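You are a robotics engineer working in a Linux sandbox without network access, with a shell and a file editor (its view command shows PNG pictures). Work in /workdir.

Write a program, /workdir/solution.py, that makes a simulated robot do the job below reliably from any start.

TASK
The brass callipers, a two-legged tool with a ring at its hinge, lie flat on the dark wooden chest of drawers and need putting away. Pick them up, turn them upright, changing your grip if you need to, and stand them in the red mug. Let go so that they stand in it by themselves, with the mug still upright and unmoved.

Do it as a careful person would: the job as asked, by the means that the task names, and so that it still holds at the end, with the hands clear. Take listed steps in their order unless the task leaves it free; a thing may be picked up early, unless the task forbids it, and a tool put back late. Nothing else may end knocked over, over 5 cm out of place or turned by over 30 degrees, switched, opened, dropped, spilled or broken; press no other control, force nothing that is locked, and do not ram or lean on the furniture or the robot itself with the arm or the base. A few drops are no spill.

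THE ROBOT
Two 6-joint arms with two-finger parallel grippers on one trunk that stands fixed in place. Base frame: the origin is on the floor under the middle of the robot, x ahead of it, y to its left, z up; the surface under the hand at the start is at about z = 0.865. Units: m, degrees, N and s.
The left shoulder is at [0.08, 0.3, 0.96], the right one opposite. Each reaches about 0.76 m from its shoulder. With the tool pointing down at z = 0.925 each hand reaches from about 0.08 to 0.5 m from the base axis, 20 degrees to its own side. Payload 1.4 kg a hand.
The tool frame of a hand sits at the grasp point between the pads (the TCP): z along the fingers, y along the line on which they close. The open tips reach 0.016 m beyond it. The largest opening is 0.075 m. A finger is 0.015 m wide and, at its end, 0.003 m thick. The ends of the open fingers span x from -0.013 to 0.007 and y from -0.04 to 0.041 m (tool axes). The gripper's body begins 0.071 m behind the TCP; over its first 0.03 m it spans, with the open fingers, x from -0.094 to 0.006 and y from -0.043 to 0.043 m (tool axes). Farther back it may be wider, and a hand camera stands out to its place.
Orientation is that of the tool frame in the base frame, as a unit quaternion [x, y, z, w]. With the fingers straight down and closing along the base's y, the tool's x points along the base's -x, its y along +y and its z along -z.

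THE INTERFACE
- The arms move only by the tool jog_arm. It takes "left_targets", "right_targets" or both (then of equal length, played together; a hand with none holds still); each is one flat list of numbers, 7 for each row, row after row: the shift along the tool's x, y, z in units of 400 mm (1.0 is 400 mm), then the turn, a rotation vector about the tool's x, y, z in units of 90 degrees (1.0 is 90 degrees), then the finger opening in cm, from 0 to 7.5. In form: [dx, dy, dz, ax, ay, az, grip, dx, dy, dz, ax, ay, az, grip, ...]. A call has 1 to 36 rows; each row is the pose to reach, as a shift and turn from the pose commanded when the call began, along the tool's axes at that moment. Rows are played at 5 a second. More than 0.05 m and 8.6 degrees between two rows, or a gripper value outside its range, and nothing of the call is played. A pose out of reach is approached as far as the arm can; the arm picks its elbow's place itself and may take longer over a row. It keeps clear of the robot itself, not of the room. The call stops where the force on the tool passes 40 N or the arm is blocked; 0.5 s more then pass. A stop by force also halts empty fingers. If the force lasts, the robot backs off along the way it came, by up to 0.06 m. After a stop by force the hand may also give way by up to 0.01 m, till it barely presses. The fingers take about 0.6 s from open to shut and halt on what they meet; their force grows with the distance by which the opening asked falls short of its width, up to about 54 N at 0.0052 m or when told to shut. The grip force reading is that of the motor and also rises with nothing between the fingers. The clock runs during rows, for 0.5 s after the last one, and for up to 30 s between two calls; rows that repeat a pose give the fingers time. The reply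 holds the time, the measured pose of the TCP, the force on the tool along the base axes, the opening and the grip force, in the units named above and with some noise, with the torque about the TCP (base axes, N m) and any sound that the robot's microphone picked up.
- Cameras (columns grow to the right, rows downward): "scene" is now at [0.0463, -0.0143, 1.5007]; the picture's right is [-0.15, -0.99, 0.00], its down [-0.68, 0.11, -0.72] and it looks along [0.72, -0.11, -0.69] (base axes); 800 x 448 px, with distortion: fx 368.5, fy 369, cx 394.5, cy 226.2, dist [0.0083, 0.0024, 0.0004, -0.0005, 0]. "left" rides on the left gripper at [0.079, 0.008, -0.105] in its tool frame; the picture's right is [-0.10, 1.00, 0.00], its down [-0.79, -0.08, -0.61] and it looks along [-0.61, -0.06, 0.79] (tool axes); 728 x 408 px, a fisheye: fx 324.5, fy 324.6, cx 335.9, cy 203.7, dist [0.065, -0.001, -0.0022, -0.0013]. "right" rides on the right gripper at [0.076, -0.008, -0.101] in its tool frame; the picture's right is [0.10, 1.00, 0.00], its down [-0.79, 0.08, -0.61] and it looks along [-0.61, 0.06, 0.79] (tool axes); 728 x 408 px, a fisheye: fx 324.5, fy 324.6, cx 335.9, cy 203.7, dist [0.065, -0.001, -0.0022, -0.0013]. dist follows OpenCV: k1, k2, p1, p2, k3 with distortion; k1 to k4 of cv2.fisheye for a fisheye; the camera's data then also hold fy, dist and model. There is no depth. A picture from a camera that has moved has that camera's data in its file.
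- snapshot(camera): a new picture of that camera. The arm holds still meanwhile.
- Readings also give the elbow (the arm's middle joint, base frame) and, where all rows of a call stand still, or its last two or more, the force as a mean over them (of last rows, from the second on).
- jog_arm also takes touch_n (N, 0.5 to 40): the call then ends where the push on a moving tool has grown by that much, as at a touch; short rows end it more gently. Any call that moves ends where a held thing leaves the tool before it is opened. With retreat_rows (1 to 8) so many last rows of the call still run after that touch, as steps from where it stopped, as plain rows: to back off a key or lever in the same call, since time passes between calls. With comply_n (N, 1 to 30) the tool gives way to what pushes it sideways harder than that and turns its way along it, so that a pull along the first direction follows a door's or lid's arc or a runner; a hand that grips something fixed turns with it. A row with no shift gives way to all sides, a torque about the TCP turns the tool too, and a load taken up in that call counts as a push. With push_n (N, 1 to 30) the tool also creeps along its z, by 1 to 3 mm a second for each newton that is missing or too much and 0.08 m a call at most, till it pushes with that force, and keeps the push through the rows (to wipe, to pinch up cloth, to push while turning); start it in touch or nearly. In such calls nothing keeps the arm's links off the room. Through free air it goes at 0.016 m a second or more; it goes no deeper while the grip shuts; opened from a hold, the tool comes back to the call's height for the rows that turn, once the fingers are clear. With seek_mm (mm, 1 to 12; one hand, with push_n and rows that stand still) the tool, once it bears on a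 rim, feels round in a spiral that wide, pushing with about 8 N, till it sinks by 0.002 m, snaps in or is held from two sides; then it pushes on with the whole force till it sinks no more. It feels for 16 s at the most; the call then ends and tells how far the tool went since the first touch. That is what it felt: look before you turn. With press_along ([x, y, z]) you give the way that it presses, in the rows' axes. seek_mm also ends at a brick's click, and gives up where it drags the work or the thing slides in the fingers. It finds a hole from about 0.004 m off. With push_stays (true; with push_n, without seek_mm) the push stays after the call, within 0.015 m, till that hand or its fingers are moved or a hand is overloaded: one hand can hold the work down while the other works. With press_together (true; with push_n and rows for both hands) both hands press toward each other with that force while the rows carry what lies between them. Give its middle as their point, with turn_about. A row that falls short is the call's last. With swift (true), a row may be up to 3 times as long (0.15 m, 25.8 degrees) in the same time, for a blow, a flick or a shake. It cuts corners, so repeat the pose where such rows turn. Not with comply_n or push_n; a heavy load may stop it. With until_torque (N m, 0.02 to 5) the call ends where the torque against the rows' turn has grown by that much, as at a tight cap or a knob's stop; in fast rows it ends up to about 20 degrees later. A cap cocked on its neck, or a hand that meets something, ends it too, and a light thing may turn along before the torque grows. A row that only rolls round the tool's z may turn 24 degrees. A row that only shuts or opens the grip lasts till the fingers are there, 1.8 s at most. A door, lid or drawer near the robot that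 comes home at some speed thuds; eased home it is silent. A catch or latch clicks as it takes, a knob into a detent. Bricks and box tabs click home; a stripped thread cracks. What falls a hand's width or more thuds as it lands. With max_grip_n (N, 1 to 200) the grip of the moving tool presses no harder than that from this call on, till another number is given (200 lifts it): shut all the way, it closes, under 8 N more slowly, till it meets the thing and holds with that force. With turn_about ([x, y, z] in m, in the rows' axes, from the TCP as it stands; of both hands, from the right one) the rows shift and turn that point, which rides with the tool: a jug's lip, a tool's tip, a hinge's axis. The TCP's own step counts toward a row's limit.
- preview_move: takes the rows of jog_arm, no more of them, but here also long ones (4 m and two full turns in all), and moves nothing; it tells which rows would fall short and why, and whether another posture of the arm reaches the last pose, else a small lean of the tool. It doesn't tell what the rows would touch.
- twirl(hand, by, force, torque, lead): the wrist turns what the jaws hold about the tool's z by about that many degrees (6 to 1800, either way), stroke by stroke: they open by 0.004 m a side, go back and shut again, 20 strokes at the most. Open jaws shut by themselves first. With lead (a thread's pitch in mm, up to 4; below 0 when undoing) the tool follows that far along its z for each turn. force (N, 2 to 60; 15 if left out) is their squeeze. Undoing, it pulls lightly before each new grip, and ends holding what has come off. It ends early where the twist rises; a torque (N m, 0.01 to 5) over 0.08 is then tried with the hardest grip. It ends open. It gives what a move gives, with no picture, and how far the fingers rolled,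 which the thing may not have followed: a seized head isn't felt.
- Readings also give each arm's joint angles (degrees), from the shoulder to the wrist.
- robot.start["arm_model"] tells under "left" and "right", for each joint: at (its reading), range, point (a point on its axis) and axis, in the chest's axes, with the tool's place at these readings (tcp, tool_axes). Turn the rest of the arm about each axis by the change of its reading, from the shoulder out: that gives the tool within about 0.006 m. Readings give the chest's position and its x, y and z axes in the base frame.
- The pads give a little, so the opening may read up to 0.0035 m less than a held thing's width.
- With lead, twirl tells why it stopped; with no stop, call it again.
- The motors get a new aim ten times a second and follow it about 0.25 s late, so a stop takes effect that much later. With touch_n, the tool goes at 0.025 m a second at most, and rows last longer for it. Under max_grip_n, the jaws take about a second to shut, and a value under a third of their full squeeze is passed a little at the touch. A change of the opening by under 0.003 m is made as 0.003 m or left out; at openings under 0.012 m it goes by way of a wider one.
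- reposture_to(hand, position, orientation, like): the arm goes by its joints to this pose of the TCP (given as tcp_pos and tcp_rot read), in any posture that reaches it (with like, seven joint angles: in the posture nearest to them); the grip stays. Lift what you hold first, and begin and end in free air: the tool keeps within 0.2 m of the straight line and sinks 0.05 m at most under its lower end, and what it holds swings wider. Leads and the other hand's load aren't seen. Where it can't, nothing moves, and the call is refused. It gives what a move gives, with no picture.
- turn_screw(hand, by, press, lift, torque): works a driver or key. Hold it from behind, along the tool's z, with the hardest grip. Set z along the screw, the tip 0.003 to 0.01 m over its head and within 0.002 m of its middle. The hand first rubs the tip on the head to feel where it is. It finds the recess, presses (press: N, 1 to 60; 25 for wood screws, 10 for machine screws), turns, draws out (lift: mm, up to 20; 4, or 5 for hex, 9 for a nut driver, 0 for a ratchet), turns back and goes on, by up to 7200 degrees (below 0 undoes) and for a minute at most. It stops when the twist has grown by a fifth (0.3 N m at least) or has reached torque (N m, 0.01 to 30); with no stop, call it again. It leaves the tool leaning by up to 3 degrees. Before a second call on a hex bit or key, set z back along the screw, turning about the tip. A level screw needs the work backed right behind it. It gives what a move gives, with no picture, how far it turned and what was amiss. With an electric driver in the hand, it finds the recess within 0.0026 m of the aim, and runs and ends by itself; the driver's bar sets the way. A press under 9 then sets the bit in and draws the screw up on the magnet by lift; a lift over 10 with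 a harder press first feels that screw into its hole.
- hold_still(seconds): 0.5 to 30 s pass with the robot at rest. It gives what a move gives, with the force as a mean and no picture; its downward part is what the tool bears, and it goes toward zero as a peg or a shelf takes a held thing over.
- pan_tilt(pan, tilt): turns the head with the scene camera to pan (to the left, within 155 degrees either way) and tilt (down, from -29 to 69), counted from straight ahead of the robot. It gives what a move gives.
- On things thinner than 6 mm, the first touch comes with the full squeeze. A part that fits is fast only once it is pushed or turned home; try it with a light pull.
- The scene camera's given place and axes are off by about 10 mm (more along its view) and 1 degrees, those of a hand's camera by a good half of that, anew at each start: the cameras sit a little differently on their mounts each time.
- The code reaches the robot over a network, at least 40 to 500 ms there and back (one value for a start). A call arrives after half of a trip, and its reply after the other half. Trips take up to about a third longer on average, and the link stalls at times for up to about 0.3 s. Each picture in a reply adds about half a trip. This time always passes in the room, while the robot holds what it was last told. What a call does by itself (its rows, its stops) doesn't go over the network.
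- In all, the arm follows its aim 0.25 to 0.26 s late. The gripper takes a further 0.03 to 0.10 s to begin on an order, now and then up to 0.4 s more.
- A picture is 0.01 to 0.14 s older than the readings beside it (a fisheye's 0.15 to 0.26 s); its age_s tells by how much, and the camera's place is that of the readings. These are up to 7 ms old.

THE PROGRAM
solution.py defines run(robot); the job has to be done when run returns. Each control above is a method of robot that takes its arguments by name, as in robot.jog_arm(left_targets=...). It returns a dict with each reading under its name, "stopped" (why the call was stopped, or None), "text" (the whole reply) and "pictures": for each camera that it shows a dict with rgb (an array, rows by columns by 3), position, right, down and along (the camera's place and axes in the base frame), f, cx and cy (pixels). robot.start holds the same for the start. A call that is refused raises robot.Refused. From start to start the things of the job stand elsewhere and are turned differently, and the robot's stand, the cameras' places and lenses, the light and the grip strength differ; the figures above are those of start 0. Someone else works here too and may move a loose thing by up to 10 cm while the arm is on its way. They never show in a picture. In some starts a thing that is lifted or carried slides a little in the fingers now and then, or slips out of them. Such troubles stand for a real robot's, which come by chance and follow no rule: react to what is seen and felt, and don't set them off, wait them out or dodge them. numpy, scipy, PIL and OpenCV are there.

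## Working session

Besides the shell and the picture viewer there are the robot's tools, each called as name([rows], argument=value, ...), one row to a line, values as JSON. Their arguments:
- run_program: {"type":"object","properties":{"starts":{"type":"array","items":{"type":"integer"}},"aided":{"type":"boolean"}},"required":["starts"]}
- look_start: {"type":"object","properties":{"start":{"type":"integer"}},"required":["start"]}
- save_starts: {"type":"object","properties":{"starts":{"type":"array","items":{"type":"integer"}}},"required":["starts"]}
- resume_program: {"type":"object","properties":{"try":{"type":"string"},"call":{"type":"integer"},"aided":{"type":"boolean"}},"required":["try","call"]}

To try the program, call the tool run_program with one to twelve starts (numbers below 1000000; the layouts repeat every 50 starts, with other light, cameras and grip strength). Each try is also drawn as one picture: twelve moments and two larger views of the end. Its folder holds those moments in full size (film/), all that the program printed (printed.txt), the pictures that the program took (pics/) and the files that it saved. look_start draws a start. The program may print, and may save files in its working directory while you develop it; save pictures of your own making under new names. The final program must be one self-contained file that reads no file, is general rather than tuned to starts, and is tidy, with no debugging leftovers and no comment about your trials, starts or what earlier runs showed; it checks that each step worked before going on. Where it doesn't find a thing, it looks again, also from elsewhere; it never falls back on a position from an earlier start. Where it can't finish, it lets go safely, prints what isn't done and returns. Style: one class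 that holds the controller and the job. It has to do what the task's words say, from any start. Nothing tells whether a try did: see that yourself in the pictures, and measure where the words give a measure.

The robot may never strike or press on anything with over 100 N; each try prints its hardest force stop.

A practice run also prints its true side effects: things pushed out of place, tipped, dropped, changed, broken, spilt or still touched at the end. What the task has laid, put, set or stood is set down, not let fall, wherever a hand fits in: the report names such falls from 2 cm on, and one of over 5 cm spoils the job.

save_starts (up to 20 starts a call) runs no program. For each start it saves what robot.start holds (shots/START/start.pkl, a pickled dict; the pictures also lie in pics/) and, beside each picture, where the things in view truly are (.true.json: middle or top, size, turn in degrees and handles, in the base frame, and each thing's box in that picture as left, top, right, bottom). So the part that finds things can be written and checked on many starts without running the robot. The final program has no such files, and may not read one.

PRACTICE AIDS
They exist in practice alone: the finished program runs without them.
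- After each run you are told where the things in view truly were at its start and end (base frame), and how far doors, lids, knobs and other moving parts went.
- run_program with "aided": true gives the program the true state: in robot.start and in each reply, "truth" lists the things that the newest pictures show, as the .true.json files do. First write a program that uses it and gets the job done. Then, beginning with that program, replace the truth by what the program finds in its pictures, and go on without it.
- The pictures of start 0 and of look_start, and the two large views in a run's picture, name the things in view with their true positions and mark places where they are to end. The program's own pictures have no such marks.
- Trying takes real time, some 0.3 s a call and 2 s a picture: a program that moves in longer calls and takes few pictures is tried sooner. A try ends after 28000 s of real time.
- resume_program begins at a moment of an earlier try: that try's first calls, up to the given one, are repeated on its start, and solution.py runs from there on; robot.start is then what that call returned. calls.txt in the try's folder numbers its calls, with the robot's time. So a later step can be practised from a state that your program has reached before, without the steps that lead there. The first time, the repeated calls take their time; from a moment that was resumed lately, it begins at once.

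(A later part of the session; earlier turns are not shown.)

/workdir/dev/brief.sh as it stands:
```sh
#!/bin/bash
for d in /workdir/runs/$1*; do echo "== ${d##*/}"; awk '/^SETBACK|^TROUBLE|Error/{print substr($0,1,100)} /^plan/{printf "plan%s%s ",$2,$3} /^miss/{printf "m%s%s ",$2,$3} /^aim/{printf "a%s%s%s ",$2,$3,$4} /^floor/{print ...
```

run_program(starts=[261,273,304,308,311,323,329,302,312,316,321,327])

```text
start 261: the program ran to its end; ended at 239 s after 137 calls; force stops 0; side effects: none; picture: runs/025_start261/film.png
truly, at the start (base frame, m): brass map callipers middle [0.623, -0.07, 0.872], turned -90.0 degrees; red mug top [0.544, 0.142, 0.872], turned 46.0 degrees; magnifying glass middle [0.54, -0.27, 0.874], turned -90.0 degrees; wax tin middle [0.53, -0.47, 0.876], turned -90.0 degrees; mug middle [0.557, 0.155, 0.912], turned 46.0 degrees; plan chest paper drawer middle [0.578, -0.24, 0.754], slid to 0.0 (shut 0.0, open 0.344); book middle [0.652, 0.353, 0.9], turned -90.0 degrees; book middle [0.656, 0.382, 0.901], turned -90.0 degrees; book middle [0.662, 0.443, 0.911], turned -90.0 degrees; book middle [0.68, 0.413, 0.918], turned -90.0 degrees; plan chest prints drawer middle [0.578, -0.24, 0.632], slid to 0.0 (shut 0.0, open 0.344); book middle [0.657, 0.497, 0.893], turned -90.0 degrees; duster middle [0.53, -0.6, 0.88]; polishing pad middle [0.68, -0.47, 0.88]; book middle [0.685, 0.469, 0.914], turned -90.0 degrees; book middle [0.66, 0.523, 0.891], turned -90.0 degrees
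truly, at the end (base frame, m): brass map callipers middle [0.563, 0.161, 0.956], turned -45.0 degrees; red mug top [0.544, 0.142, 0.872], turned 46.0 degrees; magnifying glass middle [0.54, -0.27, 0.874], turned -90.0 degrees; wax tin middle [0.53, -0.47, 0.876], turned -90.0 degrees; mug middle [0.557, 0.155, 0.912], turned 46.0 degrees; duster middle [0.53, -0.6, 0.88]; book middle [0.652, 0.353, 0.9], turned -90.0 degrees; book middle [0.656, 0.382, 0.901], turned -90.0 degrees; plan chest paper drawer middle [0.578, -0.24, 0.754], slid to 0.0 (shut 0.0, open 0.344); book middle [0.662, 0.443, 0.911], turned -90.0 degrees; book middle [0.68, 0.413, 0.918], turned -90.0 degrees; book middle [0.657, 0.497, 0.893], turned -90.0 degrees
truly, parts that move: plan chest paper drawer slides from 0 (shut) to 344 (open) mm: 0 at the start, 0 to 0 on the way, 0 at the end; plan chest prints drawer slides from 0 (shut) to 344 (open) mm: 0 at the start, 0 to 0 on the way, 0 at the end; plan chest railways drawer slides from 0 (shut) to 344 (open) mm: 0 at the start, 0 to 0 on the way, 0 at the end; wax drawer slides from 0 (shut) to 104 (open) mm: -0 at the start, -0 to -0 on the way, -0 at the end; thread drawer slides from 0 (shut) to 104 (open) mm: 0 at the start, 0 to 0 on the way, 0 at the end; corners drawer slides from 0 (shut) to 104 (open) mm: -0 at the start, -0 to -0 on the way, -0 at the end; screws drawer slides from 0 (shut) to 104 (open) mm: 0 at the start, 0 to 0 on the way, 0 at the end; chalk drawer slides from 0 (shut) to 104 (open) mm: -0 at the start, -0 to -0 on the way, -0 at the end
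Setback: stopped in row 7 (right hand): the held thing left the tool; the commanded pose is now the measured one
The callipers stand in the mug.

start 273: the program ran to its end; ended at 113 s after 84 calls; force stops 0; side effects: none; picture: runs/025_start273/film.png
truly, at the start (base frame, m): brass map callipers middle [0.573, -0.07, 0.872], turned -90.0 degrees; red mug top [0.562, 0.166, 0.872], turned -119.0 degrees; magnifying glass middle [0.49, -0.27, 0.874], turned -90.0 degrees; wax tin middle [0.48, -0.47, 0.876], turned -90.0 degrees; plan chest paper drawer middle [0.528, -0.24, 0.754], slid to 0.0 (shut 0.0, open 0.344); book middle [0.602, 0.353, 0.9], turned -90.0 degrees; mug middle [0.553, 0.15, 0.912], turned -119.0 degrees; book middle [0.606, 0.382, 0.901], turned -90.0 degrees; book middle [0.612, 0.443, 0.911], turned -90.0 degrees; book middle [0.63, 0.413, 0.918], turned -90.0 degrees; polishing pad middle [0.63, -0.47, 0.88]; book middle [0.607, 0.497, 0.893], turned -90.0 degrees; book middle [0.635, 0.469, 0.914], turned -90.0 degrees; plan chest prints drawer middle [0.528, -0.24, 0.632], slid to 0.0 (shut 0.0, open 0.344); book middle [0.61, 0.523, 0.891], turned -90.0 degrees; duster middle [0.48, -0.6, 0.88]
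truly, at the end (base frame, m): brass map callipers middle [0.583, 0.182, 0.956], turned -54.0 degrees; red mug top [0.562, 0.166, 0.872], turned -119.0 degrees; magnifying glass middle [0.49, -0.27, 0.874], turned -90.0 degrees; wax tin middle [0.48, -0.47, 0.876], turned -90.0 degrees; duster middle [0.48, -0.6, 0.88]; book middle [0.602, 0.353, 0.9], turned -90.0 degrees; book middle [0.606, 0.382, 0.901], turned -90.0 degrees; book middle [0.612, 0.443, 0.911], turned -90.0 degrees; mug middle [0.553, 0.15, 0.912], turned -119.0 degrees; plan chest paper drawer middle [0.528, -0.24, 0.754], slid to 0.0 (shut 0.0, open 0.344); book middle [0.63, 0.413, 0.918], turned -90.0 degrees; book middle [0.607, 0.497, 0.893], turned -90.0 degrees; book middle [0.61, 0.523, 0.891], turned -90.0 degrees; book middle [0.635, 0.469, 0.914], turned -90.0 degrees; polishing pad middle [0.63, -0.47, 0.88]; book middle [0.613, 0.557, 0.901], turned -90.0 degrees
truly, parts that move: plan chest paper drawer slides from 0 (shut) to 344 (open) mm: 0 at the start, 0 to 0 on the way, 0 at the end; plan chest prints drawer slides from 0 (shut) to 344 (open) mm: 0 at the start, 0 to 0 on the way, 0 at the end; wax drawer slides from 0 (shut) to 104 (open) mm: -0 at the start, -0 to -0 on the way, -0 at the end; thread drawer slides from 0 (shut) to 104 (open) mm: 0 at the start, 0 to 0 on the way, 0 at the end; corners drawer slides from 0 (shut) to 104 (open) mm: -0 at the start, -0 to -0 on the way, -0 at the end; plan chest railways drawer slides from 0 (shut) to 344 (open) mm: 0 at the start, 0 to 0 on the way, 0 at the end; screws drawer slides from 0 (shut) to 104 (open) mm: 0 at the start, 0 to 0 on the way, 0 at the end; chalk drawer slides from 0 (shut) to 104 (open) mm: -0 at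 the start, -0 to -0 on the way, -0 at the end
The callipers stand in the mug.

start 304: the program ran to its end; ended at 133 s after 86 calls; force stops 0; side effects: none; picture: runs/025_start304/film.png
truly, at the start (base frame, m): brass map callipers middle [0.623, -0.02, 0.872], turned -90.0 degrees; red mug top [0.487, 0.204, 0.872], turned -129.0 degrees; magnifying glass middle [0.54, -0.22, 0.874], turned -90.0 degrees; wax tin middle [0.53, -0.42, 0.876], turned -90.0 degrees; mug middle [0.476, 0.19, 0.912], turned -129.0 degrees; plan chest paper drawer middle [0.578, -0.19, 0.754], slid to 0.0 (shut 0.0, open 0.344); duster middle [0.53, -0.55, 0.88]; polishing pad middle [0.68, -0.42, 0.88]; plan chest prints drawer middle [0.578, -0.19, 0.632], slid to 0.0 (shut 0.0, open 0.344); book middle [0.652, 0.403, 0.9], turned -90.0 degrees; book middle [0.656, 0.432, 0.901], turned -90.0 degrees; book middle [0.662, 0.493, 0.911], turned -90.0 degrees; book middle [0.68, 0.463, 0.918], turned -90.0 degrees; wax drawer middle [0.776, -0.3, 1.071], slid to -0.0 (shut 0.0, open 0.104); book middle [0.657, 0.547, 0.893], turned -90.0 degrees; plan chest railways drawer middle [0.578, -0.19, 0.51], slid to 0.0 (shut 0.0, open 0.344)
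truly, at the end (base frame, m): brass map callipers middle [0.506, 0.222, 0.956], turned -45.0 degrees; red mug top [0.487, 0.204, 0.872], turned -129.0 degrees; mug middle [0.476, 0.19, 0.912], turned -129.0 degrees; wax tin middle [0.53, -0.42, 0.876], turned -90.0 degrees; magnifying glass middle [0.54, -0.22, 0.874], turned -90.0 degrees; duster middle [0.53, -0.55, 0.88]; book middle [0.652, 0.403, 0.9], turned -90.0 degrees; book middle [0.656, 0.432, 0.901], turned -90.0 degrees; plan chest paper drawer middle [0.578, -0.19, 0.754], slid to 0.0 (shut 0.0, open 0.344); book middle [0.662, 0.493, 0.911], turned -90.0 degrees; book middle [0.68, 0.463, 0.918], turned -90.0 degrees; polishing pad middle [0.68, -0.42, 0.88]
truly, parts that move: plan chest paper drawer slides from 0 (shut) to 344 (open) mm: 0 at the start, 0 to 0 on the way, 0 at the end; plan chest prints drawer slides from 0 (shut) to 344 (open) mm: 0 at the start, 0 to 0 on the way, 0 at the end; wax drawer slides from 0 (shut) to 104 (open) mm: -0 at the start, -0 to -0 on the way, -0 at the end; plan chest railways drawer slides from 0 (shut) to 344 (open) mm: 0 at the start, 0 to 0 on the way, 0 at the end; cord drawer slides from 0 (shut) to 104 (open) mm: -0 at the start, -0 to -0 on the way, -0 at the end; thread drawer slides from 0 (shut) to 104 (open) mm: 0 at the start, 0 to 0 on the way, 0 at the end; corners drawer slides from 0 (shut) to 104 (open) mm: -0 at the start, -0 to -0 on the way, -0 at the end; screws drawer slides from 0 (shut) to 104 (open) mm: 0 at the start, 0 to 0 on the way, 0 at the end
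The callipers stand in the mug.

start 308: the program ran to its end; ended at 143 s after 85 calls; force stops 0; side effects: none; picture: runs/025_start308/film.png
truly, at the start (base frame, m): brass map callipers middle [0.573, -0.02, 0.872], turned -90.0 degrees; red mug top [0.541, 0.143, 0.872], turned 102.0 degrees; magnifying glass middle [0.49, -0.22, 0.874], turned -90.0 degrees; wax tin middle [0.48, -0.42, 0.876], turned -90.0 degrees; plan chest paper drawer middle [0.528, -0.19, 0.754], slid to 0.0 (shut 0.0, open 0.344); polishing pad middle [0.63, -0.42, 0.88]; duster middle [0.48, -0.55, 0.88]; mug middle [0.537, 0.161, 0.912], turned 102.0 degrees; plan chest prints drawer middle [0.528, -0.19, 0.632], slid to 0.0 (shut 0.0, open 0.344); book middle [0.602, 0.403, 0.9], turned -90.0 degrees; book middle [0.606, 0.432, 0.901], turned -90.0 degrees; book middle [0.612, 0.493, 0.911], turned -90.0 degrees; book middle [0.63, 0.463, 0.918], turned -90.0 degrees; wax drawer middle [0.726, -0.3, 1.071], slid to -0.0 (shut 0.0, open 0.104); book middle [0.607, 0.547, 0.893], turned -90.0 degrees; wax packet middle [0.75, -0.3, 1.067], turned -91.0 degrees
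truly, at the end (base frame, m): brass map callipers middle [0.56, 0.162, 0.956], turned -45.0 degrees; red mug top [0.541, 0.143, 0.872], turned 102.0 degrees; wax tin middle [0.48, -0.42, 0.876], turned -90.0 degrees; magnifying glass middle [0.49, -0.22, 0.874], turned -90.0 degrees; duster middle [0.48, -0.55, 0.88]; book middle [0.602, 0.403, 0.9], turned -90.0 degrees; mug middle [0.537, 0.16, 0.912], turned 102.0 degrees; book middle [0.606, 0.432, 0.901], turned -90.0 degrees; book middle [0.612, 0.493, 0.911], turned -90.0 degrees; plan chest paper drawer middle [0.528, -0.19, 0.754], slid to 0.0 (shut 0.0, open 0.344); polishing pad middle [0.63, -0.42, 0.88]; book middle [0.63, 0.463, 0.918], turned -90.0 degrees; book middle [0.607, 0.547, 0.893], turned -90.0 degrees; book middle [0.635, 0.519, 0.914], turned -90.0 degrees; book middle [0.61, 0.573, 0.891], turned -90.0 degrees; book middle [0.625, 0.591, 0.911], turned -90.0 degrees
truly, parts that move: plan chest paper drawer slides from 0 (shut) to 344 (open) mm: 0 at the start, 0 to 0 on the way, 0 at the end; plan chest prints drawer slides from 0 (shut) to 344 (open) mm: 0 at the start, 0 to 0 on the way, 0 at the end; wax drawer slides from 0 (shut) to 104 (open) mm: -0 at the start, -0 to -0 on the way, -0 at the end; cord drawer slides from 0 (shut) to 104 (open) mm: -0 at the start, -0 to -0 on the way, -0 at the end; thread drawer slides from 0 (shut) to 104 (open) mm: 0 at the start, 0 to 0 on the way, 0 at the end; corners drawer slides from 0 (shut) to 104 (open) mm: -0 at the start, -0 to -0 on the way, -0 at the end; plan chest railways drawer slides from 0 (shut) to 344 (open) mm: 0 at the start, 0 to 0 on the way, 0 at the end; chalk drawer slides from 0 (shut) to 104 (open) mm: -0 at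 the start, -0 to -0 on the way, -0 at the end
The callipers stand in the mug.

start 311: the program ran to its end; ended at 173 s after 86 calls; force stops 0; side effects: none; picture: runs/025_start311/film.png
truly, at the start (base frame, m): brass map callipers middle [0.623, -0.07, 0.872], turned -90.0 degrees; red mug top [0.544, 0.142, 0.872], turned 46.0 degrees; magnifying glass middle [0.54, -0.27, 0.874], turned -90.0 degrees; mug middle [0.557, 0.155, 0.912], turned 46.0 degrees; wax tin middle [0.53, -0.47, 0.876], turned -90.0 degrees; plan chest paper drawer middle [0.578, -0.24, 0.754], slid to 0.0 (shut 0.0, open 0.344); book middle [0.652, 0.353, 0.9], turned -90.0 degrees; book middle [0.656, 0.382, 0.901], turned -90.0 degrees; book middle [0.662, 0.443, 0.911], turned -90.0 degrees; book middle [0.68, 0.413, 0.918], turned -90.0 degrees; plan chest prints drawer middle [0.578, -0.24, 0.632], slid to 0.0 (shut 0.0, open 0.344); book middle [0.657, 0.497, 0.893], turned -90.0 degrees; duster middle [0.53, -0.6, 0.88]; polishing pad middle [0.68, -0.47, 0.88]; book middle [0.685, 0.469, 0.914], turned -90.0 degrees; book middle [0.66, 0.523, 0.891], turned -90.0 degrees
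truly, at the end (base frame, m): brass map callipers middle [0.554, 0.167, 0.956], turned -21.0 degrees; red mug top [0.544, 0.142, 0.872], turned 46.0 degrees; magnifying glass middle [0.54, -0.27, 0.874], turned -90.0 degrees; wax tin middle [0.53, -0.47, 0.876], turned -90.0 degrees; mug middle [0.557, 0.155, 0.912], turned 46.0 degrees; duster middle [0.53, -0.6, 0.88]; book middle [0.652, 0.353, 0.9], turned -90.0 degrees; book middle [0.656, 0.382, 0.901], turned -90.0 degrees; plan chest paper drawer middle [0.578, -0.24, 0.754], slid to 0.0 (shut 0.0, open 0.344); book middle [0.662, 0.443, 0.911], turned -90.0 degrees; book middle [0.68, 0.413, 0.918], turned -90.0 degrees; book middle [0.657, 0.497, 0.893], turned -90.0 degrees
truly, parts that move: plan chest paper drawer slides from 0 (shut) to 344 (open) mm: 0 at the start, 0 to 0 on the way, 0 at the end; plan chest prints drawer slides from 0 (shut) to 344 (open) mm: 0 at the start, 0 to 0 on the way, 0 at the end; plan chest railways drawer slides from 0 (shut) to 344 (open) mm: 0 at the start, 0 to 0 on the way, 0 at the end; wax drawer slides from 0 (shut) to 104 (open) mm: -0 at the start, -0 to -0 on the way, -0 at the end; thread drawer slides from 0 (shut) to 104 (open) mm: 0 at the start, 0 to 0 on the way, 0 at the end; corners drawer slides from 0 (shut) to 104 (open) mm: -0 at the start, -0 to -0 on the way, -0 at the end; chalk drawer slides from 0 (shut) to 104 (open) mm: -0 at the start, -0 to -0 on the way, -0 at the end; screws drawer slides from 0 (shut) to 104 (open) mm: 0 at the start, 0 to 0 on the way, 0 at the end
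The callipers stand in the mug.

start 323: the program ran to its end; ended at 185 s after 118 calls; force stops 0; side effects: none; picture: runs/025_start323/film.png
truly, at the start (base frame, m): brass map callipers middle [0.573, -0.07, 0.872], turned -90.0 degrees; red mug top [0.562, 0.166, 0.872], turned -119.0 degrees; magnifying glass middle [0.49, -0.27, 0.874], turned -90.0 degrees; wax tin middle [0.48, -0.47, 0.876], turned -90.0 degrees; plan chest paper drawer middle [0.528, -0.24, 0.754], slid to 0.0 (shut 0.0, open 0.344); book middle [0.602, 0.353, 0.9], turned -90.0 degrees; mug middle [0.553, 0.15, 0.912], turned -119.0 degrees; book middle [0.606, 0.382, 0.901], turned -90.0 degrees; book middle [0.612, 0.443, 0.911], turned -90.0 degrees; book middle [0.63, 0.413, 0.918], turned -90.0 degrees; book middle [0.607, 0.497, 0.893], turned -90.0 degrees; polishing pad middle [0.63, -0.47, 0.88]; book middle [0.635, 0.469, 0.914], turned -90.0 degrees; plan chest prints drawer middle [0.528, -0.24, 0.632], slid to 0.0 (shut 0.0, open 0.344); book middle [0.61, 0.523, 0.891], turned -90.0 degrees; duster middle [0.48, -0.6, 0.88]
truly, at the end (base frame, m): brass map callipers middle [0.581, 0.184, 0.956], turned -48.0 degrees; red mug top [0.562, 0.166, 0.872], turned -119.0 degrees; magnifying glass middle [0.49, -0.27, 0.874], turned -90.0 degrees; wax tin middle [0.48, -0.47, 0.876], turned -90.0 degrees; duster middle [0.48, -0.6, 0.88]; book middle [0.602, 0.353, 0.9], turned -90.0 degrees; book middle [0.606, 0.382, 0.901], turned -90.0 degrees; book middle [0.612, 0.443, 0.911], turned -90.0 degrees; mug middle [0.553, 0.15, 0.912], turned -119.0 degrees; plan chest paper drawer middle [0.528, -0.24, 0.754], slid to 0.0 (shut 0.0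, open 0.344); book middle [0.63, 0.413, 0.918], turned -90.0 degrees; book middle [0.607, 0.497, 0.893], turned -90.0 degrees; book middle [0.61, 0.523, 0.891], turned -90.0 degrees; book middle [0.635, 0.469, 0.914], turned -90.0 degrees; polishing pad middle [0.63, -0.47, 0.88]; book middle [0.613, 0.557, 0.901], turned -90.0 degrees
truly, parts that move: plan chest paper drawer slides from 0 (shut) to 344 (open) mm: 0 at the start, 0 to 0 on the way, 0 at the end; plan chest prints drawer slides from 0 (shut) to 344 (open) mm: 0 at the start, 0 to 0 on the way, 0 at the end; wax drawer slides from 0 (shut) to 104 (open) mm: -0 at the start, -0 to -0 on the way, -0 at the end; thread drawer slides from 0 (shut) to 104 (open) mm: 0 at the start, 0 to 0 on the way, 0 at the end; corners drawer slides from 0 (shut) to 104 (open) mm: -0 at the start, -0 to -0 on the way, -0 at the end; chalk drawer slides from 0 (shut) to 104 (open) mm: -0 at the start, -0 to -0 on the way, -0 at the end; plan chest railways drawer slides from 0 (shut) to 344 (open) mm: 0 at the start, 0 to 0 on the way, 0 at the end; screws drawer slides from 0 (shut) to 104 (open) mm: 0 at the start, 0 to 0 on the way, 0 at the end
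Setback: the callipers are not where they were seen
The callipers stand in the mug.

start 329: the program ran to its end; ended at 132 s after 80 calls; force stops 0; side effects: none; picture: runs/025_start329/film.png
truly, at the start (base frame, m): brass map callipers middle [0.623, -0.07, 0.872], turned -90.0 degrees; red mug top [0.54, 0.155, 0.872], turned -37.0 degrees; magnifying glass middle [0.54, -0.27, 0.874], turned -90.0 degrees; mug middle [0.554, 0.144, 0.912], turned -37.0 degrees; wax tin middle [0.53, -0.47, 0.876], turned -90.0 degrees; plan chest paper drawer middle [0.578, -0.24, 0.754], slid to 0.0 (shut 0.0, open 0.344); book middle [0.652, 0.353, 0.9], turned -90.0 degrees; book middle [0.656, 0.382, 0.901], turned -90.0 degrees; book middle [0.662, 0.443, 0.911], turned -90.0 degrees; book middle [0.68, 0.413, 0.918], turned -90.0 degrees; plan chest prints drawer middle [0.578, -0.24, 0.632], slid to 0.0 (shut 0.0, open 0.344); book middle [0.657, 0.497, 0.893], turned -90.0 degrees; duster middle [0.53, -0.6, 0.88]; polishing pad middle [0.68, -0.47, 0.88]; book middle [0.685, 0.469, 0.914], turned -90.0 degrees; book middle [0.66, 0.523, 0.891], turned -90.0 degrees
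truly, at the end (base frame, m): brass map callipers middle [0.557, 0.176, 0.956], turned -41.0 degrees; red mug top [0.54, 0.155, 0.872], turned -37.0 degrees; magnifying glass middle [0.54, -0.27, 0.874], turned -90.0 degrees; wax tin middle [0.53, -0.47, 0.876], turned -90.0 degrees; mug middle [0.554, 0.144, 0.912], turned -37.0 degrees; duster middle [0.53, -0.6, 0.88]; book middle [0.652, 0.353, 0.9], turned -90.0 degrees; book middle [0.656, 0.382, 0.901], turned -90.0 degrees; plan chest paper drawer middle [0.578, -0.24, 0.754], slid to 0.0 (shut 0.0, open 0.344); book middle [0.662, 0.443, 0.911], turned -90.0 degrees; book middle [0.68, 0.413, 0.918], turned -90.0 degrees; book middle [0.657, 0.497, 0.893], turned -90.0 degrees
truly, parts that move: plan chest paper drawer slides from 0 (shut) to 344 (open) mm: 0 at the start, 0 to 0 on the way, 0 at the end; plan chest prints drawer slides from 0 (shut) to 344 (open) mm: 0 at the start, 0 to 0 on the way, 0 at the end; plan chest railways drawer slides from 0 (shut) to 344 (open) mm: 0 at the start, 0 to 0 on the way, 0 at the end; wax drawer slides from 0 (shut) to 104 (open) mm: -0 at the start, -0 to -0 on the way, -0 at the end; thread drawer slides from 0 (shut) to 104 (open) mm: 0 at the start, 0 to 0 on the way, 0 at the end; corners drawer slides from 0 (shut) to 104 (open) mm: -0 at the start, -0 to -0 on the way, -0 at the end; screws drawer slides from 0 (shut) to 104 (open) mm: 0 at the start, 0 to 0 on the way, 0 at the end; chalk drawer slides from 0 (shut) to 104 (open) mm: -0 at the start, -0 to -0 on the way, -0 at the end
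The callipers stand in the mug.

start 302: the program ran to its end; ended at 198 s after 161 calls; force stops 0; side effects: none; picture: runs/025_start302/film.png
truly, at the start (base frame, m): brass map callipers middle [0.573, -0.12, 0.872], turned -90.0 degrees; red mug top [0.504, -0.022, 0.872], turned -7.0 degrees; magnifying glass middle [0.49, -0.32, 0.874], turned -90.0 degrees; plan chest paper drawer middle [0.528, -0.29, 0.754], slid to 0.0 (shut 0.0, open 0.344); book middle [0.602, 0.303, 0.9], turned -90.0 degrees; book middle [0.606, 0.332, 0.901], turned -90.0 degrees; wax tin middle [0.48, -0.52, 0.876], turned -90.0 degrees; book middle [0.612, 0.393, 0.911], turned -90.0 degrees; book middle [0.63, 0.363, 0.918], turned -90.0 degrees; book middle [0.607, 0.447, 0.893], turned -90.0 degrees; book middle [0.635, 0.419, 0.914], turned -90.0 degrees; book middle [0.61, 0.473, 0.891], turned -90.0 degrees; plan chest prints drawer middle [0.528, -0.29, 0.632], slid to 0.0 (shut 0.0, open 0.344); mug middle [0.522, -0.024, 0.912], turned -7.0 degrees; book middle [0.625, 0.491, 0.911], turned -90.0 degrees; book middle [0.613, 0.507, 0.901], turned -90.0 degrees
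truly, at the end (base frame, m): brass map callipers middle [0.517, 0.002, 0.956], turned -27.0 degrees; red mug top [0.504, -0.022, 0.872], turned -7.0 degrees; magnifying glass middle [0.49, -0.32, 0.874], turned -90.0 degrees; wax tin middle [0.48, -0.52, 0.876], turned -90.0 degrees; book middle [0.602, 0.303, 0.9], turned -90.0 degrees; book middle [0.606, 0.332, 0.901], turned -90.0 degrees; book middle [0.612, 0.393, 0.911], turned -90.0 degrees; plan chest paper drawer middle [0.528, -0.29, 0.754], slid to 0.0 (shut 0.0, open 0.344); book middle [0.607, 0.447, 0.893], turned -90.0 degrees; book middle [0.63, 0.363, 0.918], turned -90.0 degrees; duster middle [0.48, -0.65, 0.88]; book middle [0.61, 0.473, 0.891], turned -90.0 degrees; book middle [0.635, 0.419, 0.914], turned -90.0 degrees; book middle [0.613, 0.507, 0.901], turned -90.0 degrees; book middle [0.625, 0.491, 0.911], turned -90.0 degrees; book middle [0.608, 0.534, 0.904], turned -90.0 degrees
truly, parts that move: plan chest paper drawer slides from 0 (shut) to 344 (open) mm: 0 at the start, 0 to 0 on the way, 0 at the end; plan chest prints drawer slides from 0 (shut) to 344 (open) mm: 0 at the start, 0 to 0 on the way, 0 at the end; thread drawer slides from 0 (shut) to 104 (open) mm: 0 at the start, 0 to 0 on the way, 0 at the end; wax drawer slides from 0 (shut) to 104 (open) mm: -0 at the start, -0 to -0 on the way, -0 at the end; corners drawer slides from 0 (shut) to 104 (open) mm: -0 at the start, -0 to -0 on the way, -0 at the end; chalk drawer slides from 0 (shut) to 104 (open) mm: -0 at the start, -0 to -0 on the way, -0 at the end; plan chest railways drawer slides from 0 (shut) to 344 (open) mm: 0 at the start, 0 to 0 on the way, 0 at the end; screws drawer slides from 0 (shut) to 104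 (open) mm: 0 at the start, 0 to 0 on the way, 0 at the end
The callipers stand in the mug.

start 312: the program ran to its end; ended at 216 s after 138 calls; force stops 0; side effects: none; picture: runs/025_start312/film.png
truly, at the start (base frame, m): brass map callipers middle [0.623, -0.07, 0.872], turned -90.0 degrees; red mug top [0.46, 0.032, 0.872], turned -99.0 degrees; magnifying glass middle [0.54, -0.27, 0.874], turned -90.0 degrees; wax tin middle [0.53, -0.47, 0.876], turned -90.0 degrees; plan chest paper drawer middle [0.578, -0.24, 0.754], slid to 0.0 (shut 0.0, open 0.344); book middle [0.652, 0.353, 0.9], turned -90.0 degrees; book middle [0.656, 0.382, 0.901], turned -90.0 degrees; mug middle [0.457, 0.014, 0.912], turned -99.0 degrees; book middle [0.662, 0.443, 0.911], turned -90.0 degrees; book middle [0.68, 0.413, 0.918], turned -90.0 degrees; plan chest prints drawer middle [0.578, -0.24, 0.632], slid to 0.0 (shut 0.0, open 0.344); book middle [0.657, 0.497, 0.893], turned -90.0 degrees; duster middle [0.53, -0.6, 0.88]; polishing pad middle [0.68, -0.47, 0.88]; book middle [0.685, 0.469, 0.914], turned -90.0 degrees; book middle [0.66, 0.523, 0.891], turned -90.0 degrees
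truly, at the end (base frame, m): brass map callipers middle [0.482, 0.047, 0.956], turned -57.0 degrees; red mug top [0.46, 0.033, 0.872], turned -100.0 degrees; magnifying glass middle [0.54, -0.27, 0.874], turned -90.0 degrees; wax tin middle [0.53, -0.47, 0.876], turned -90.0 degrees; duster middle [0.53, -0.6, 0.88]; mug middle [0.457, 0.015, 0.912], turned -100.0 degrees; book middle [0.652, 0.353, 0.9], turned -90.0 degrees; plan chest paper drawer middle [0.578, -0.24, 0.754], slid to 0.0 (shut 0.0, open 0.344); book middle [0.656, 0.382, 0.901], turned -90.0 degrees; book middle [0.662, 0.443, 0.911], turned -90.0 degrees; book middle [0.68, 0.413, 0.918], turned -90.0 degrees; book middle [0.657, 0.497, 0.893], turned -90.0 degrees
truly, parts that move: plan chest paper drawer slides from 0 (shut) to 344 (open) mm: 0 at the start, 0 to 0 on the way, 0 at the end; plan chest prints drawer slides from 0 (shut) to 344 (open) mm: 0 at the start, 0 to 0 on the way, 0 at the end; plan chest railways drawer slides from 0 (shut) to 344 (open) mm: 0 at the start, 0 to 0 on the way, 0 at the end; wax drawer slides from 0 (shut) to 104 (open) mm: -0 at the start, -0 to -0 on the way, -0 at the end; thread drawer slides from 0 (shut) to 104 (open) mm: 0 at the start, 0 to 0 on the way, 0 at the end; corners drawer slides from 0 (shut) to 104 (open) mm: -0 at the start, -0 to -0 on the way, -0 at the end; screws drawer slides from 0 (shut) to 104 (open) mm: 0 at the start, 0 to 0 on the way, 0 at the end; chalk drawer slides from 0 (shut) to 104 (open) mm: -0 at the start, -0 to -0 on the way, -0 at the end
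Setback: stopped in row 5 (right hand): the held thing left the tool; the commanded pose is now the measured one
Setback: the callipers are not where they were seen
The callipers stand in the mug.

start 316: the program ran to its end; ended at 149 s after 86 calls; force stops 0; side effects: none; picture: runs/025_start316/film.png
truly, at the start (base frame, m): brass map callipers middle [0.573, -0.07, 0.872], turned -90.0 degrees; red mug top [0.462, 0.031, 0.872], turned 108.0 degrees; magnifying glass middle [0.49, -0.27, 0.874], turned -90.0 degrees; wax tin middle [0.48, -0.47, 0.876], turned -90.0 degrees; plan chest paper drawer middle [0.528, -0.24, 0.754], slid to 0.0 (shut 0.0, open 0.344); book middle [0.602, 0.353, 0.9], turned -90.0 degrees; book middle [0.606, 0.382, 0.901], turned -90.0 degrees; book middle [0.612, 0.443, 0.911], turned -90.0 degrees; book middle [0.63, 0.413, 0.918], turned -90.0 degrees; mug middle [0.456, 0.048, 0.912], turned 108.0 degrees; polishing pad middle [0.63, -0.47, 0.88]; book middle [0.607, 0.497, 0.893], turned -90.0 degrees; plan chest prints drawer middle [0.528, -0.24, 0.632], slid to 0.0 (shut 0.0, open 0.344); book middle [0.635, 0.469, 0.914], turned -90.0 degrees; book middle [0.61, 0.523, 0.891], turned -90.0 degrees; duster middle [0.48, -0.6, 0.88]
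truly, at the end (base frame, m): brass map callipers middle [0.479, 0.051, 0.956], turned -40.0 degrees; red mug top [0.462, 0.031, 0.872], turned 108.0 degrees; magnifying glass middle [0.49, -0.27, 0.874], turned -90.0 degrees; wax tin middle [0.48, -0.47, 0.876], turned -90.0 degrees; duster middle [0.48, -0.6, 0.88]; book middle [0.602, 0.353, 0.9], turned -90.0 degrees; book middle [0.606, 0.382, 0.901], turned -90.0 degrees; plan chest paper drawer middle [0.528, -0.24, 0.754], slid to 0.0 (shut 0.0, open 0.344); book middle [0.612, 0.443, 0.911], turned -90.0 degrees; mug middle [0.456, 0.048, 0.912], turned 108.0 degrees; book middle [0.63, 0.413, 0.918], turned -90.0 degrees; book middle [0.607, 0.497, 0.893], turned -90.0 degrees; book middle [0.61, 0.523, 0.891], turned -90.0 degrees; polishing pad middle [0.63, -0.47, 0.88]; book middle [0.635, 0.469, 0.914], turned -90.0 degrees; book middle [0.613, 0.557, 0.901], turned -90.0 degrees
truly, parts that move: plan chest paper drawer slides from 0 (shut) to 344 (open) mm: 0 at the start, 0 to 0 on the way, 0 at the end; plan chest prints drawer slides from 0 (shut) to 344 (open) mm: 0 at the start, 0 to 0 on the way, 0 at the end; wax drawer slides from 0 (shut) to 104 (open) mm: -0 at the start, -0 to -0 on the way, -0 at the end; thread drawer slides from 0 (shut) to 104 (open) mm: 0 at the start, 0 to 0 on the way, 0 at the end; corners drawer slides from 0 (shut) to 104 (open) mm: -0 at the start, -0 to -0 on the way, -0 at the end; chalk drawer slides from 0 (shut) to 104 (open) mm: -0 at the start, -0 to -0 on the way, -0 at the end; plan chest railways drawer slides from 0 (shut) to 344 (open) mm: 0 at the start, 0 to 0 on the way, 0 at the end; screws drawer slides from 0 (shut) to 104 (open) mm: 0 at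 the start, 0 to 0 on the way, 0 at the end
The callipers stand in the mug.

start 321: the program ran to its end; ended at 154 s after 93 calls; force stops 0; side effects: none; picture: runs/025_start321/film.png
truly, at the start (base frame, m): brass map callipers middle [0.573, -0.02, 0.872], turned -90.0 degrees; red mug top [0.4, 0.056, 0.872], turned 97.0 degrees; magnifying glass middle [0.49, -0.22, 0.874], turned -90.0 degrees; wax tin middle [0.48, -0.42, 0.876], turned -90.0 degrees; plan chest paper drawer middle [0.528, -0.19, 0.754], slid to 0.0 (shut 0.0, open 0.344); mug middle [0.398, 0.074, 0.912], turned 97.0 degrees; duster middle [0.48, -0.55, 0.88]; polishing pad middle [0.63, -0.42, 0.88]; plan chest prints drawer middle [0.528, -0.19, 0.632], slid to 0.0 (shut 0.0, open 0.344); book middle [0.602, 0.403, 0.9], turned -90.0 degrees; book middle [0.606, 0.432, 0.901], turned -90.0 degrees; book middle [0.612, 0.493, 0.911], turned -90.0 degrees; book middle [0.63, 0.463, 0.918], turned -90.0 degrees; wax drawer middle [0.726, -0.3, 1.071], slid to -0.0 (shut 0.0, open 0.104); book middle [0.607, 0.547, 0.893], turned -90.0 degrees; wax packet middle [0.75, -0.3, 1.067], turned -91.0 degrees
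truly, at the end (base frame, m): brass map callipers middle [0.418, 0.076, 0.956], turned -42.0 degrees; red mug top [0.4, 0.056, 0.872], turned 97.0 degrees; wax tin middle [0.48, -0.42, 0.876], turned -90.0 degrees; magnifying glass middle [0.49, -0.22, 0.874], turned -90.0 degrees; duster middle [0.48, -0.55, 0.88]; mug middle [0.398, 0.074, 0.912], turned 97.0 degrees; book middle [0.602, 0.403, 0.9], turned -90.0 degrees; book middle [0.606, 0.432, 0.901], turned -90.0 degrees; book middle [0.612, 0.493, 0.911], turned -90.0 degrees; polishing pad middle [0.63, -0.42, 0.88]; plan chest paper drawer middle [0.528, -0.19, 0.754], slid to 0.0 (shut 0.0, open 0.344); book middle [0.63, 0.463, 0.918], turned -90.0 degrees; book middle [0.607, 0.547, 0.893], turned -90.0 degrees; book middle [0.635, 0.519, 0.914], turned -90.0 degrees; book middle [0.61, 0.573, 0.891], turned -90.0 degrees
truly, parts that move: plan chest paper drawer slides from 0 (shut) to 344 (open) mm: 0 at the start, 0 to 0 on the way, 0 at the end; plan chest prints drawer slides from 0 (shut) to 344 (open) mm: 0 at the start, 0 to 0 on the way, 0 at the end; wax drawer slides from 0 (shut) to 104 (open) mm: -0 at the start, -0 to -0 on the way, -0 at the end; cord drawer slides from 0 (shut) to 104 (open) mm: -0 at the start, -0 to -0 on the way, -0 at the end; thread drawer slides from 0 (shut) to 104 (open) mm: 0 at the start, 0 to 0 on the way, 0 at the end; corners drawer slides from 0 (shut) to 104 (open) mm: -0 at the start, -0 to -0 on the way, -0 at the end; chalk drawer slides from 0 (shut) to 104 (open) mm: -0 at the start, -0 to -0 on the way, -0 at the end; plan chest railways drawer slides from 0 (shut) to 344 (open) mm: 0 at the start, 0 to 0 on the way, 0 at the end
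Setback: the callipers are not where they were seen
The callipers stand in the mug.

start 327: the program ran to its end; ended at 132 s after 86 calls; force stops 0; side effects: none; picture: runs/025_start327/film.png
truly, at the start (base frame, m): brass map callipers middle [0.573, -0.07, 0.872], turned -90.0 degrees; red mug top [0.563, 0.046, 0.872], turned 97.0 degrees; magnifying glass middle [0.49, -0.27, 0.874], turned -90.0 degrees; wax tin middle [0.48, -0.47, 0.876], turned -90.0 degrees; plan chest paper drawer middle [0.528, -0.24, 0.754], slid to 0.0 (shut 0.0, open 0.344); book middle [0.602, 0.353, 0.9], turned -90.0 degrees; book middle [0.606, 0.382, 0.901], turned -90.0 degrees; book middle [0.612, 0.443, 0.911], turned -90.0 degrees; book middle [0.63, 0.413, 0.918], turned -90.0 degrees; polishing pad middle [0.63, -0.47, 0.88]; book middle [0.607, 0.497, 0.893], turned -90.0 degrees; plan chest prints drawer middle [0.528, -0.24, 0.632], slid to 0.0 (shut 0.0, open 0.344); book middle [0.635, 0.469, 0.914], turned -90.0 degrees; mug middle [0.561, 0.064, 0.912], turned 97.0 degrees; book middle [0.61, 0.523, 0.891], turned -90.0 degrees; duster middle [0.48, -0.6, 0.88]
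truly, at the end (base frame, m): brass map callipers middle [0.584, 0.063, 0.956], turned -50.0 degrees; red mug top [0.563, 0.046, 0.872], turned 97.0 degrees; magnifying glass middle [0.49, -0.27, 0.874], turned -90.0 degrees; wax tin middle [0.48, -0.47, 0.876], turned -90.0 degrees; duster middle [0.48, -0.6, 0.88]; book middle [0.602, 0.353, 0.9], turned -90.0 degrees; book middle [0.606, 0.382, 0.901], turned -90.0 degrees; book middle [0.612, 0.443, 0.911], turned -90.0 degrees; plan chest paper drawer middle [0.528, -0.24, 0.754], slid to 0.0 (shut 0.0, open 0.344); book middle [0.63, 0.413, 0.918], turned -90.0 degrees; book middle [0.607, 0.497, 0.893], turned -90.0 degrees; book middle [0.61, 0.523, 0.891], turned -90.0 degrees; book middle [0.635, 0.469, 0.914], turned -90.0 degrees; polishing pad middle [0.63, -0.47, 0.88]; book middle [0.613, 0.557, 0.901], turned -90.0 degrees; book middle [0.625, 0.541, 0.911], turned -90.0 degrees
truly, parts that move: plan chest paper drawer slides from 0 (shut) to 344 (open) mm: 0 at the start, 0 to 0 on the way, 0 at the end; plan chest prints drawer slides from 0 (shut) to 344 (open) mm: 0 at the start, 0 to 0 on the way, 0 at the end; wax drawer slides from 0 (shut) to 104 (open) mm: -0 at the start, -0 to -0 on the way, -0 at the end; thread drawer slides from 0 (shut) to 104 (open) mm: 0 at the start, 0 to 0 on the way, 0 at the end; corners drawer slides from 0 (shut) to 104 (open) mm: -0 at the start, -0 to -0 on the way, -0 at the end; plan chest railways drawer slides from 0 (shut) to 344 (open) mm: 0 at the start, 0 to 0 on the way, 0 at the end; chalk drawer slides from 0 (shut) to 104 (open) mm: -0 at the start, -0 to -0 on the way, -0 at the end; screws drawer slides from 0 (shut) to 104 (open) mm: 0 at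 the start, 0 to 0 on the way, 0 at the end
The callipers stand in the mug.
```

```bash
cd /workdir; dev/brief.sh 025; for m in cal mug slip; do echo "--- $m: $(grep -c '^ok' /tmp/sim_$m.txt) ok, $(grep -c '^OK' /tmp/sim_$m.txt) recovered, $(grep -c '^FAIL' /tmp/sim_$m.txt) fail ($(stat -c %y /tmp/sim_$m.txt | cut -c1-19))"; grep -E '^(FAIL|Trace|[A-Za-z]*Error)' /tmp/sim_$m.txt | cut -c1-330; done; pgrep -fa sim.py
```

```text
== 025_start261
st0.309 plan5.421(right, plan5.592(right, st0.339 m[2.9,-3.6, SETBACK stopped in row 7 (right hand): the held thing left the tool; the commanded pose is now the m
st0.331 m[5.2,-5.4, m[1.4,1.0, a[19.8,-10.7,64.9]mm a[13.9,3.8,67.0]mm a[-1.2,5.8,16.9]mm a[-1.4,0.7,15.8]mm fl-0.001 st1.276 
== 025_start273
st0.415 plan3.090(right, st0.375 m[0.5,0.4, a[11.2,-0.1,65.8]mm a[0.7,-1.8,15.4]mm fl-0.001 st1.713 
== 025_start302
plan1.476(right, plan2.182(right, m[7.5,2.7, m[1.5,-0.3, a[-7.0,1.4,66.5]mm a[-2.0,1.0,34.8]mm TROUBLE legs not seen inside
TROUBLE legs not seen inside
TROUBLE not in
a[-2.3,2.2,60.4]mm a[-4.5,1.8,32.1]mm TROUBLE legs not seen inside
TROUBLE legs not seen inside
TROUBLE not in
a[-4.6,1.9,58.3]mm a[-3.6,1.8,34.5]mm TROUBLE legs not seen inside
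fl0.001 st1.490 
== 025_start304
plan3.534(right, plan4.606(right, m[1.7,-4.2, a[-7.1,5.5,62.2]mm a[-3.2,0.7,32.1]mm fl0.003 st1.345 
== 025_start308
st0.260 plan1.277(right, plan3.913(right, st0.270 m[2.6,-0.2, a[1.1,-8.5,51.2]mm a[1.2,-1.5,16.7]mm fl0.002 st1.697 
== 025_start311
st0.383 plan2.652(right, plan3.628(right, st0.405 m[0.5,1.9, a[-0.9,0.5,67.0]mm a[0.3,1.6,36.9]mm fl0.002 st1.329 
== 025_start312
plan2.731(right, plan4.286(right, m[0.7,-1.5, SETBACK stopped in row 5 (right hand): the held thing left the tool; the commanded pose is now the m
SETBACK the callipers are not where they were seen
plan1.432(right, m[-0.9,-2.0, a[2.9,-10.6,39.3]mm a[1.4,-2.5,37.7]mm fl0.003 st1.056 
== 025_start316
plan2.051(right, plan2.205(right, m[-0.6,-0.0, a[12.9,-6.9,42.1]mm a[2.4,-0.3,23.3]mm fl0.005 st1.666 
== 025_start321
st0.376 plan1.647(right, plan2.472(right, st0.283 SETBACK the callipers are not where they were seen
st0.339 m[-0.3,0.8, a[0.2,-1.0,60.7]mm a[-1.2,-1.1,34.3]mm fl-0.004 st1.316 
== 025_start323
st0.363 plan1.301(right, st0.357 SETBACK the callipers are not where they were seen
st0.358 plan0.594(right, st0.377 m[0.0,-0.1, a[2.7,10.7,64.0]mm a[0.0,2.0,14.1]mm fl0.001 st1.067 
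== 025_start327
plan1.284(right, plan2.140(right, m[-2.6,0.7, a[20.5,1.6,48.6]mm a[4.5,0.6,29.5]mm fl0.001 st1.736 
== 025_start329
st0.433 plan3.270(right, st0.466 m[0.9,2.1, a[0.8,-1.0,60.8]mm a[3.2,-0.4,29.3]mm fl0.003 st1.488 
--- cal: 37 ok, 1 recovered, 2 fail (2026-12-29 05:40:57)
FAIL 18 c(0.62,-0.07) mug(0.57,0.05,30) cal(0.73,-0.08,6)  ['no way to bring the callipers within reach'] 12s
FAIL 3 c(0.62,-0.02) mug(0.49,0.19,210) cal(0.71,0.02,-1)  ['no way to bring the callipers within reach'] 16s
--- mug: 35 ok, 4 recovered, 1 fail (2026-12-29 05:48:30)
FAIL 13 c(0.62,-0.12) mug(0.67,0.14,94) cal(0.66,-0.12,0)  ['the mug is out of reach'] 15s
--- slip: 0 ok, 29 recovered, 1 fail (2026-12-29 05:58:49)
FAIL 4 c(0.62,-0.12) mug(0.53,0.12,29) cal(0.66,-0.12,0)  | r [-90, -20] f0 t14 ->[0.53, -0.17] yaw 0 (1.5) | r [-75, -18] f0 t22 ->[0.52, -0.18] yaw 0 (3.2) | SLIP(0.66,-0.16,6) | r [-90, -20] f0 t14 ->[0.53, -0.17] yaw -4 (2.2) | r [-90, 20] f0 t18 ->[0.52, -0.19] yaw 46 (3.3) | SLIP(0.65,-0.16,86) ['no way to bring the callip
```

View /workdir/runs/025_start312/film.png

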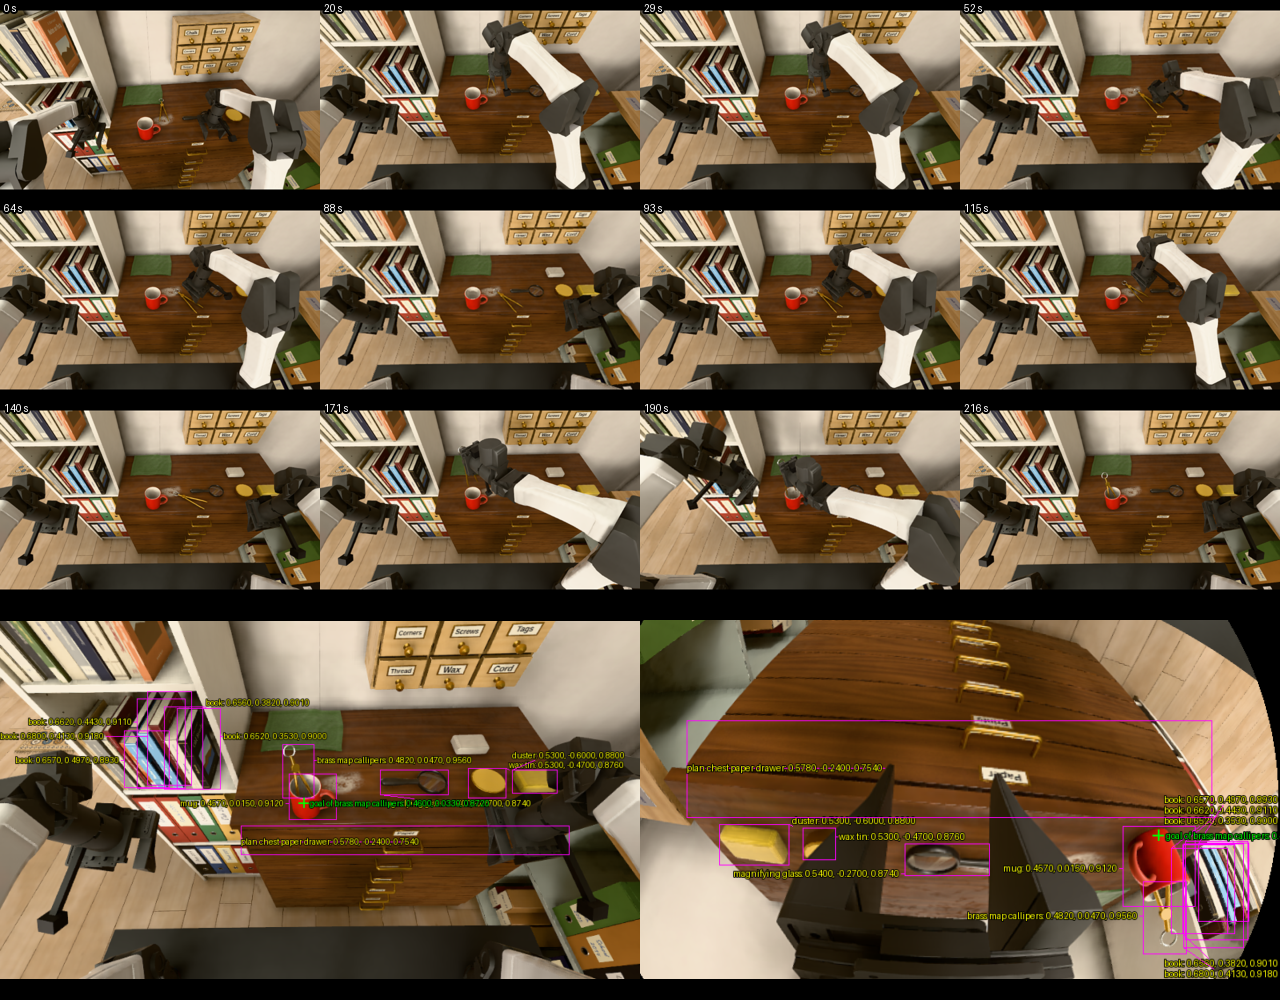

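```bash
cd /workdir; grep -nE 'snap|TROUBLE|^mug|^aim|^posts' runs/025_start302/log.txt | sed -n '28,90p' | cut -c1-150; ls runs/025_start302/pics | wc -l; ls runs/025_start302/pics | grep png | tr '\n' ' '; cat dev/mont.py | head -30
```

```text
108:#69 snap left None None
109:mug 0.990 [0.4937, -0.0283, 0.8589] [-4.5, 0.4, -0.0] (0.730, 1.000)
111:aim [-7.0, 1.4, 66.5]mm error [-2.4, -5.8, 6.3]mm lean [0.0908, 0.1788, 0.9797]
114:#72 snap right None None
116:#73 snap scene None None
118:#75 snap left None None
119:mug 0.990 [0.4945, -0.0287, 0.8588] [-4.5, 0.2, -0.0] (0.725, 1.000)
122:#77 snap left None None
123:mug 0.980 [0.4934, -0.0209, 0.8629] [-2.7, 2.1, -0.0] (0.738, 0.985)
125:aim [-2.0, 1.0, 34.8]mm error [-3.7, -6.0, 6.9]mm lean [0.092, 0.1808, 0.9792]
132:#84 snap right None None
134:posts (((110, 33), (110, 42), (105, 33)), ((65, 42), (70, 42), (75, 33)))
136:#86 snap left None None
137:mug 0.990 [0.4951, -0.0279, 0.8576] [-4.5, 0.5, -0.0] (0.724, 0.950)
138:TROUBLE legs not seen inside
140:#88 snap left None None
141:mug 0.980 [0.4958, -0.0257, 0.8595] [-4.3, 0.5, 0.0] (0.724, 0.909)
142:TROUBLE legs not seen inside
143:TROUBLE not in
145:#90 snap right None None
149:posts (((110, 33), (110, 42), (105, 33)), ((65, 42), (70, 42), (75, 42)))
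150:#93 snap right None None
152:#94 snap scene None None
153:mug 0.880 [0.5058, -0.0308, 0.865] [0.1272, -0.0782, -0.0] (0.705, 1.000)
156:#96 snap left None None
157:mug 0.990 [0.4931, -0.0232, 0.8627] [-2.9, 1.9, 0.0] (0.705, 0.984)
160:#98 snap left None None
161:mug 0.990 [0.4931, -0.0274, 0.859] [-4.4, 0.0, -0.0] (0.723, 1.000)
163:aim [-2.3, 2.2, 60.4]mm error [-3.2, -3.9, 6.8]mm lean [0.096, 0.1828, 0.9784]
166:#101 snap right None None
168:#102 snap scene None None
170:#104 snap left None None
171:mug 0.990 [0.4946, -0.0287, 0.859] [-4.6, 0.2, -0.0] (0.730, 1.000)
174:#106 snap left None None
175:mug 0.980 [0.494, -0.0211, 0.86] [-2.7, 2.3, -0.0] (0.737, 1.000)
177:aim [-4.5, 1.8, 32.1]mm error [-4.5, -4.0, 7.4]mm lean [0.0993, 0.1831, 0.9781]
184:#113 snap right None None
186:posts (((110, 33), (110, 42), (105, 33)), ((65, 42), (70, 42), (75, 33)))
188:#115 snap left None None
189:mug 0.990 [0.4948, -0.0285, 0.8589] [-4.5, 0.2, -0.0] (0.728, 0.942)
190:TROUBLE legs not seen inside
192:#117 snap left None None
193:mug 0.980 [0.4977, -0.0267, 0.8609] [-4.7, 0.1, 0.0] (0.725, 0.950)
194:TROUBLE legs not seen inside
195:TROUBLE not in
197:#119 snap right None None
201:posts (((110, 33), (110, 42), (105, 33)), ((65, 42), (70, 42), (75, 42)))
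202:#122 snap right None None
204:#123 snap scene None None
205:mug 0.890 [0.5058, -0.0308, 0.865] [0.1275, -0.0771, -0.0] (0.701, 1.000)
208:#125 snap left None None
209:mug 0.990 [0.4926, -0.0242, 0.8633] [-2.8, 1.9, 0.0] (0.720, 0.984)
212:#127 snap left None None
213:mug 0.990 [0.4943, -0.0282, 0.8586] [-4.3, 0.4, -0.0] (0.724, 1.000)
215:aim [-4.6, 1.9, 58.3]mm error [-3.4, -5.1, 6.1]mm lean [0.0937, 0.1813, 0.979]
218:#130 snap right None None
220:#131 snap scene None None
222:#133 snap left None None
223:mug 0.980 [0.4945, -0.0283, 0.859] [-4.5, 0.5, -0.0] (0.727, 1.000)
226:#135 snap left None None
227:mug 0.980 [0.4939, -0.0212, 0.8632] [-2.8, 2.3, -0.0] (0.741, 1.000)
229:aim [-3.6, 1.8, 34.5]mm error [-4.3, -5.3, 7.3]mm lean [0.0948, 0.1821, 0.9787]
236:#142 snap right None None
110
000_left.png 000_right.png 000_scene.png 007_scene.png 010_scene.png 011_right.png 013_scene.png 015_scene.png 016_right.png 022_right.png 039_scene.png 041_scene.png 042_right.png 045_right.png 052_right.png 058_right.png 066_right.png 069_right.png 072_right.png 074_right.png 075_scene.png 077_left.png 080_left.png 083_right.png 084_scene.png 086_left.png 088_left.png 096_right.png 099_left.png 101_left.png 103_right.png 107_right.png 108_scene.png 110_left.png 112_left.png 116_right.png 117_scene.png 119_left.png 121_left.png 129_right.png 131_left.png 133_left.png 136_right.png 139_right.png 140_scene.png 142_left.png 144_left.png 148_right.png 149_scene.png 151_left.png 153_left.png 161_right.png 163_left.png 165_left.png 182_scene.png import sys,glob
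from PIL import Image,ImageDraw
d=sorted(glob.glob(f'/workdir/runs/{sys.argv[1]}*'))[-1]
fs=[f for f in sorted(glob.glob(d+'/pics/*.png')) if '000_' not in f]
if len(sys.argv)>2: fs=eval('fs['+sys.argv[2]+']')
w,h=533,299
W=Image.new('RGB',(w*3,h*((len(fs)+2)//3)))
for i,f in enumerate(fs):
    im=Image.open(f).resize((w,h),Image.LANCZOS); ImageDraw.Draw(im).text((3,3),f.split('/')[-1],fill=(0,255,255)); W.paste(im,(i%3*w,i//3*h))
W.save('/workdir/dev/z.png'); print(d,len(fs))
```

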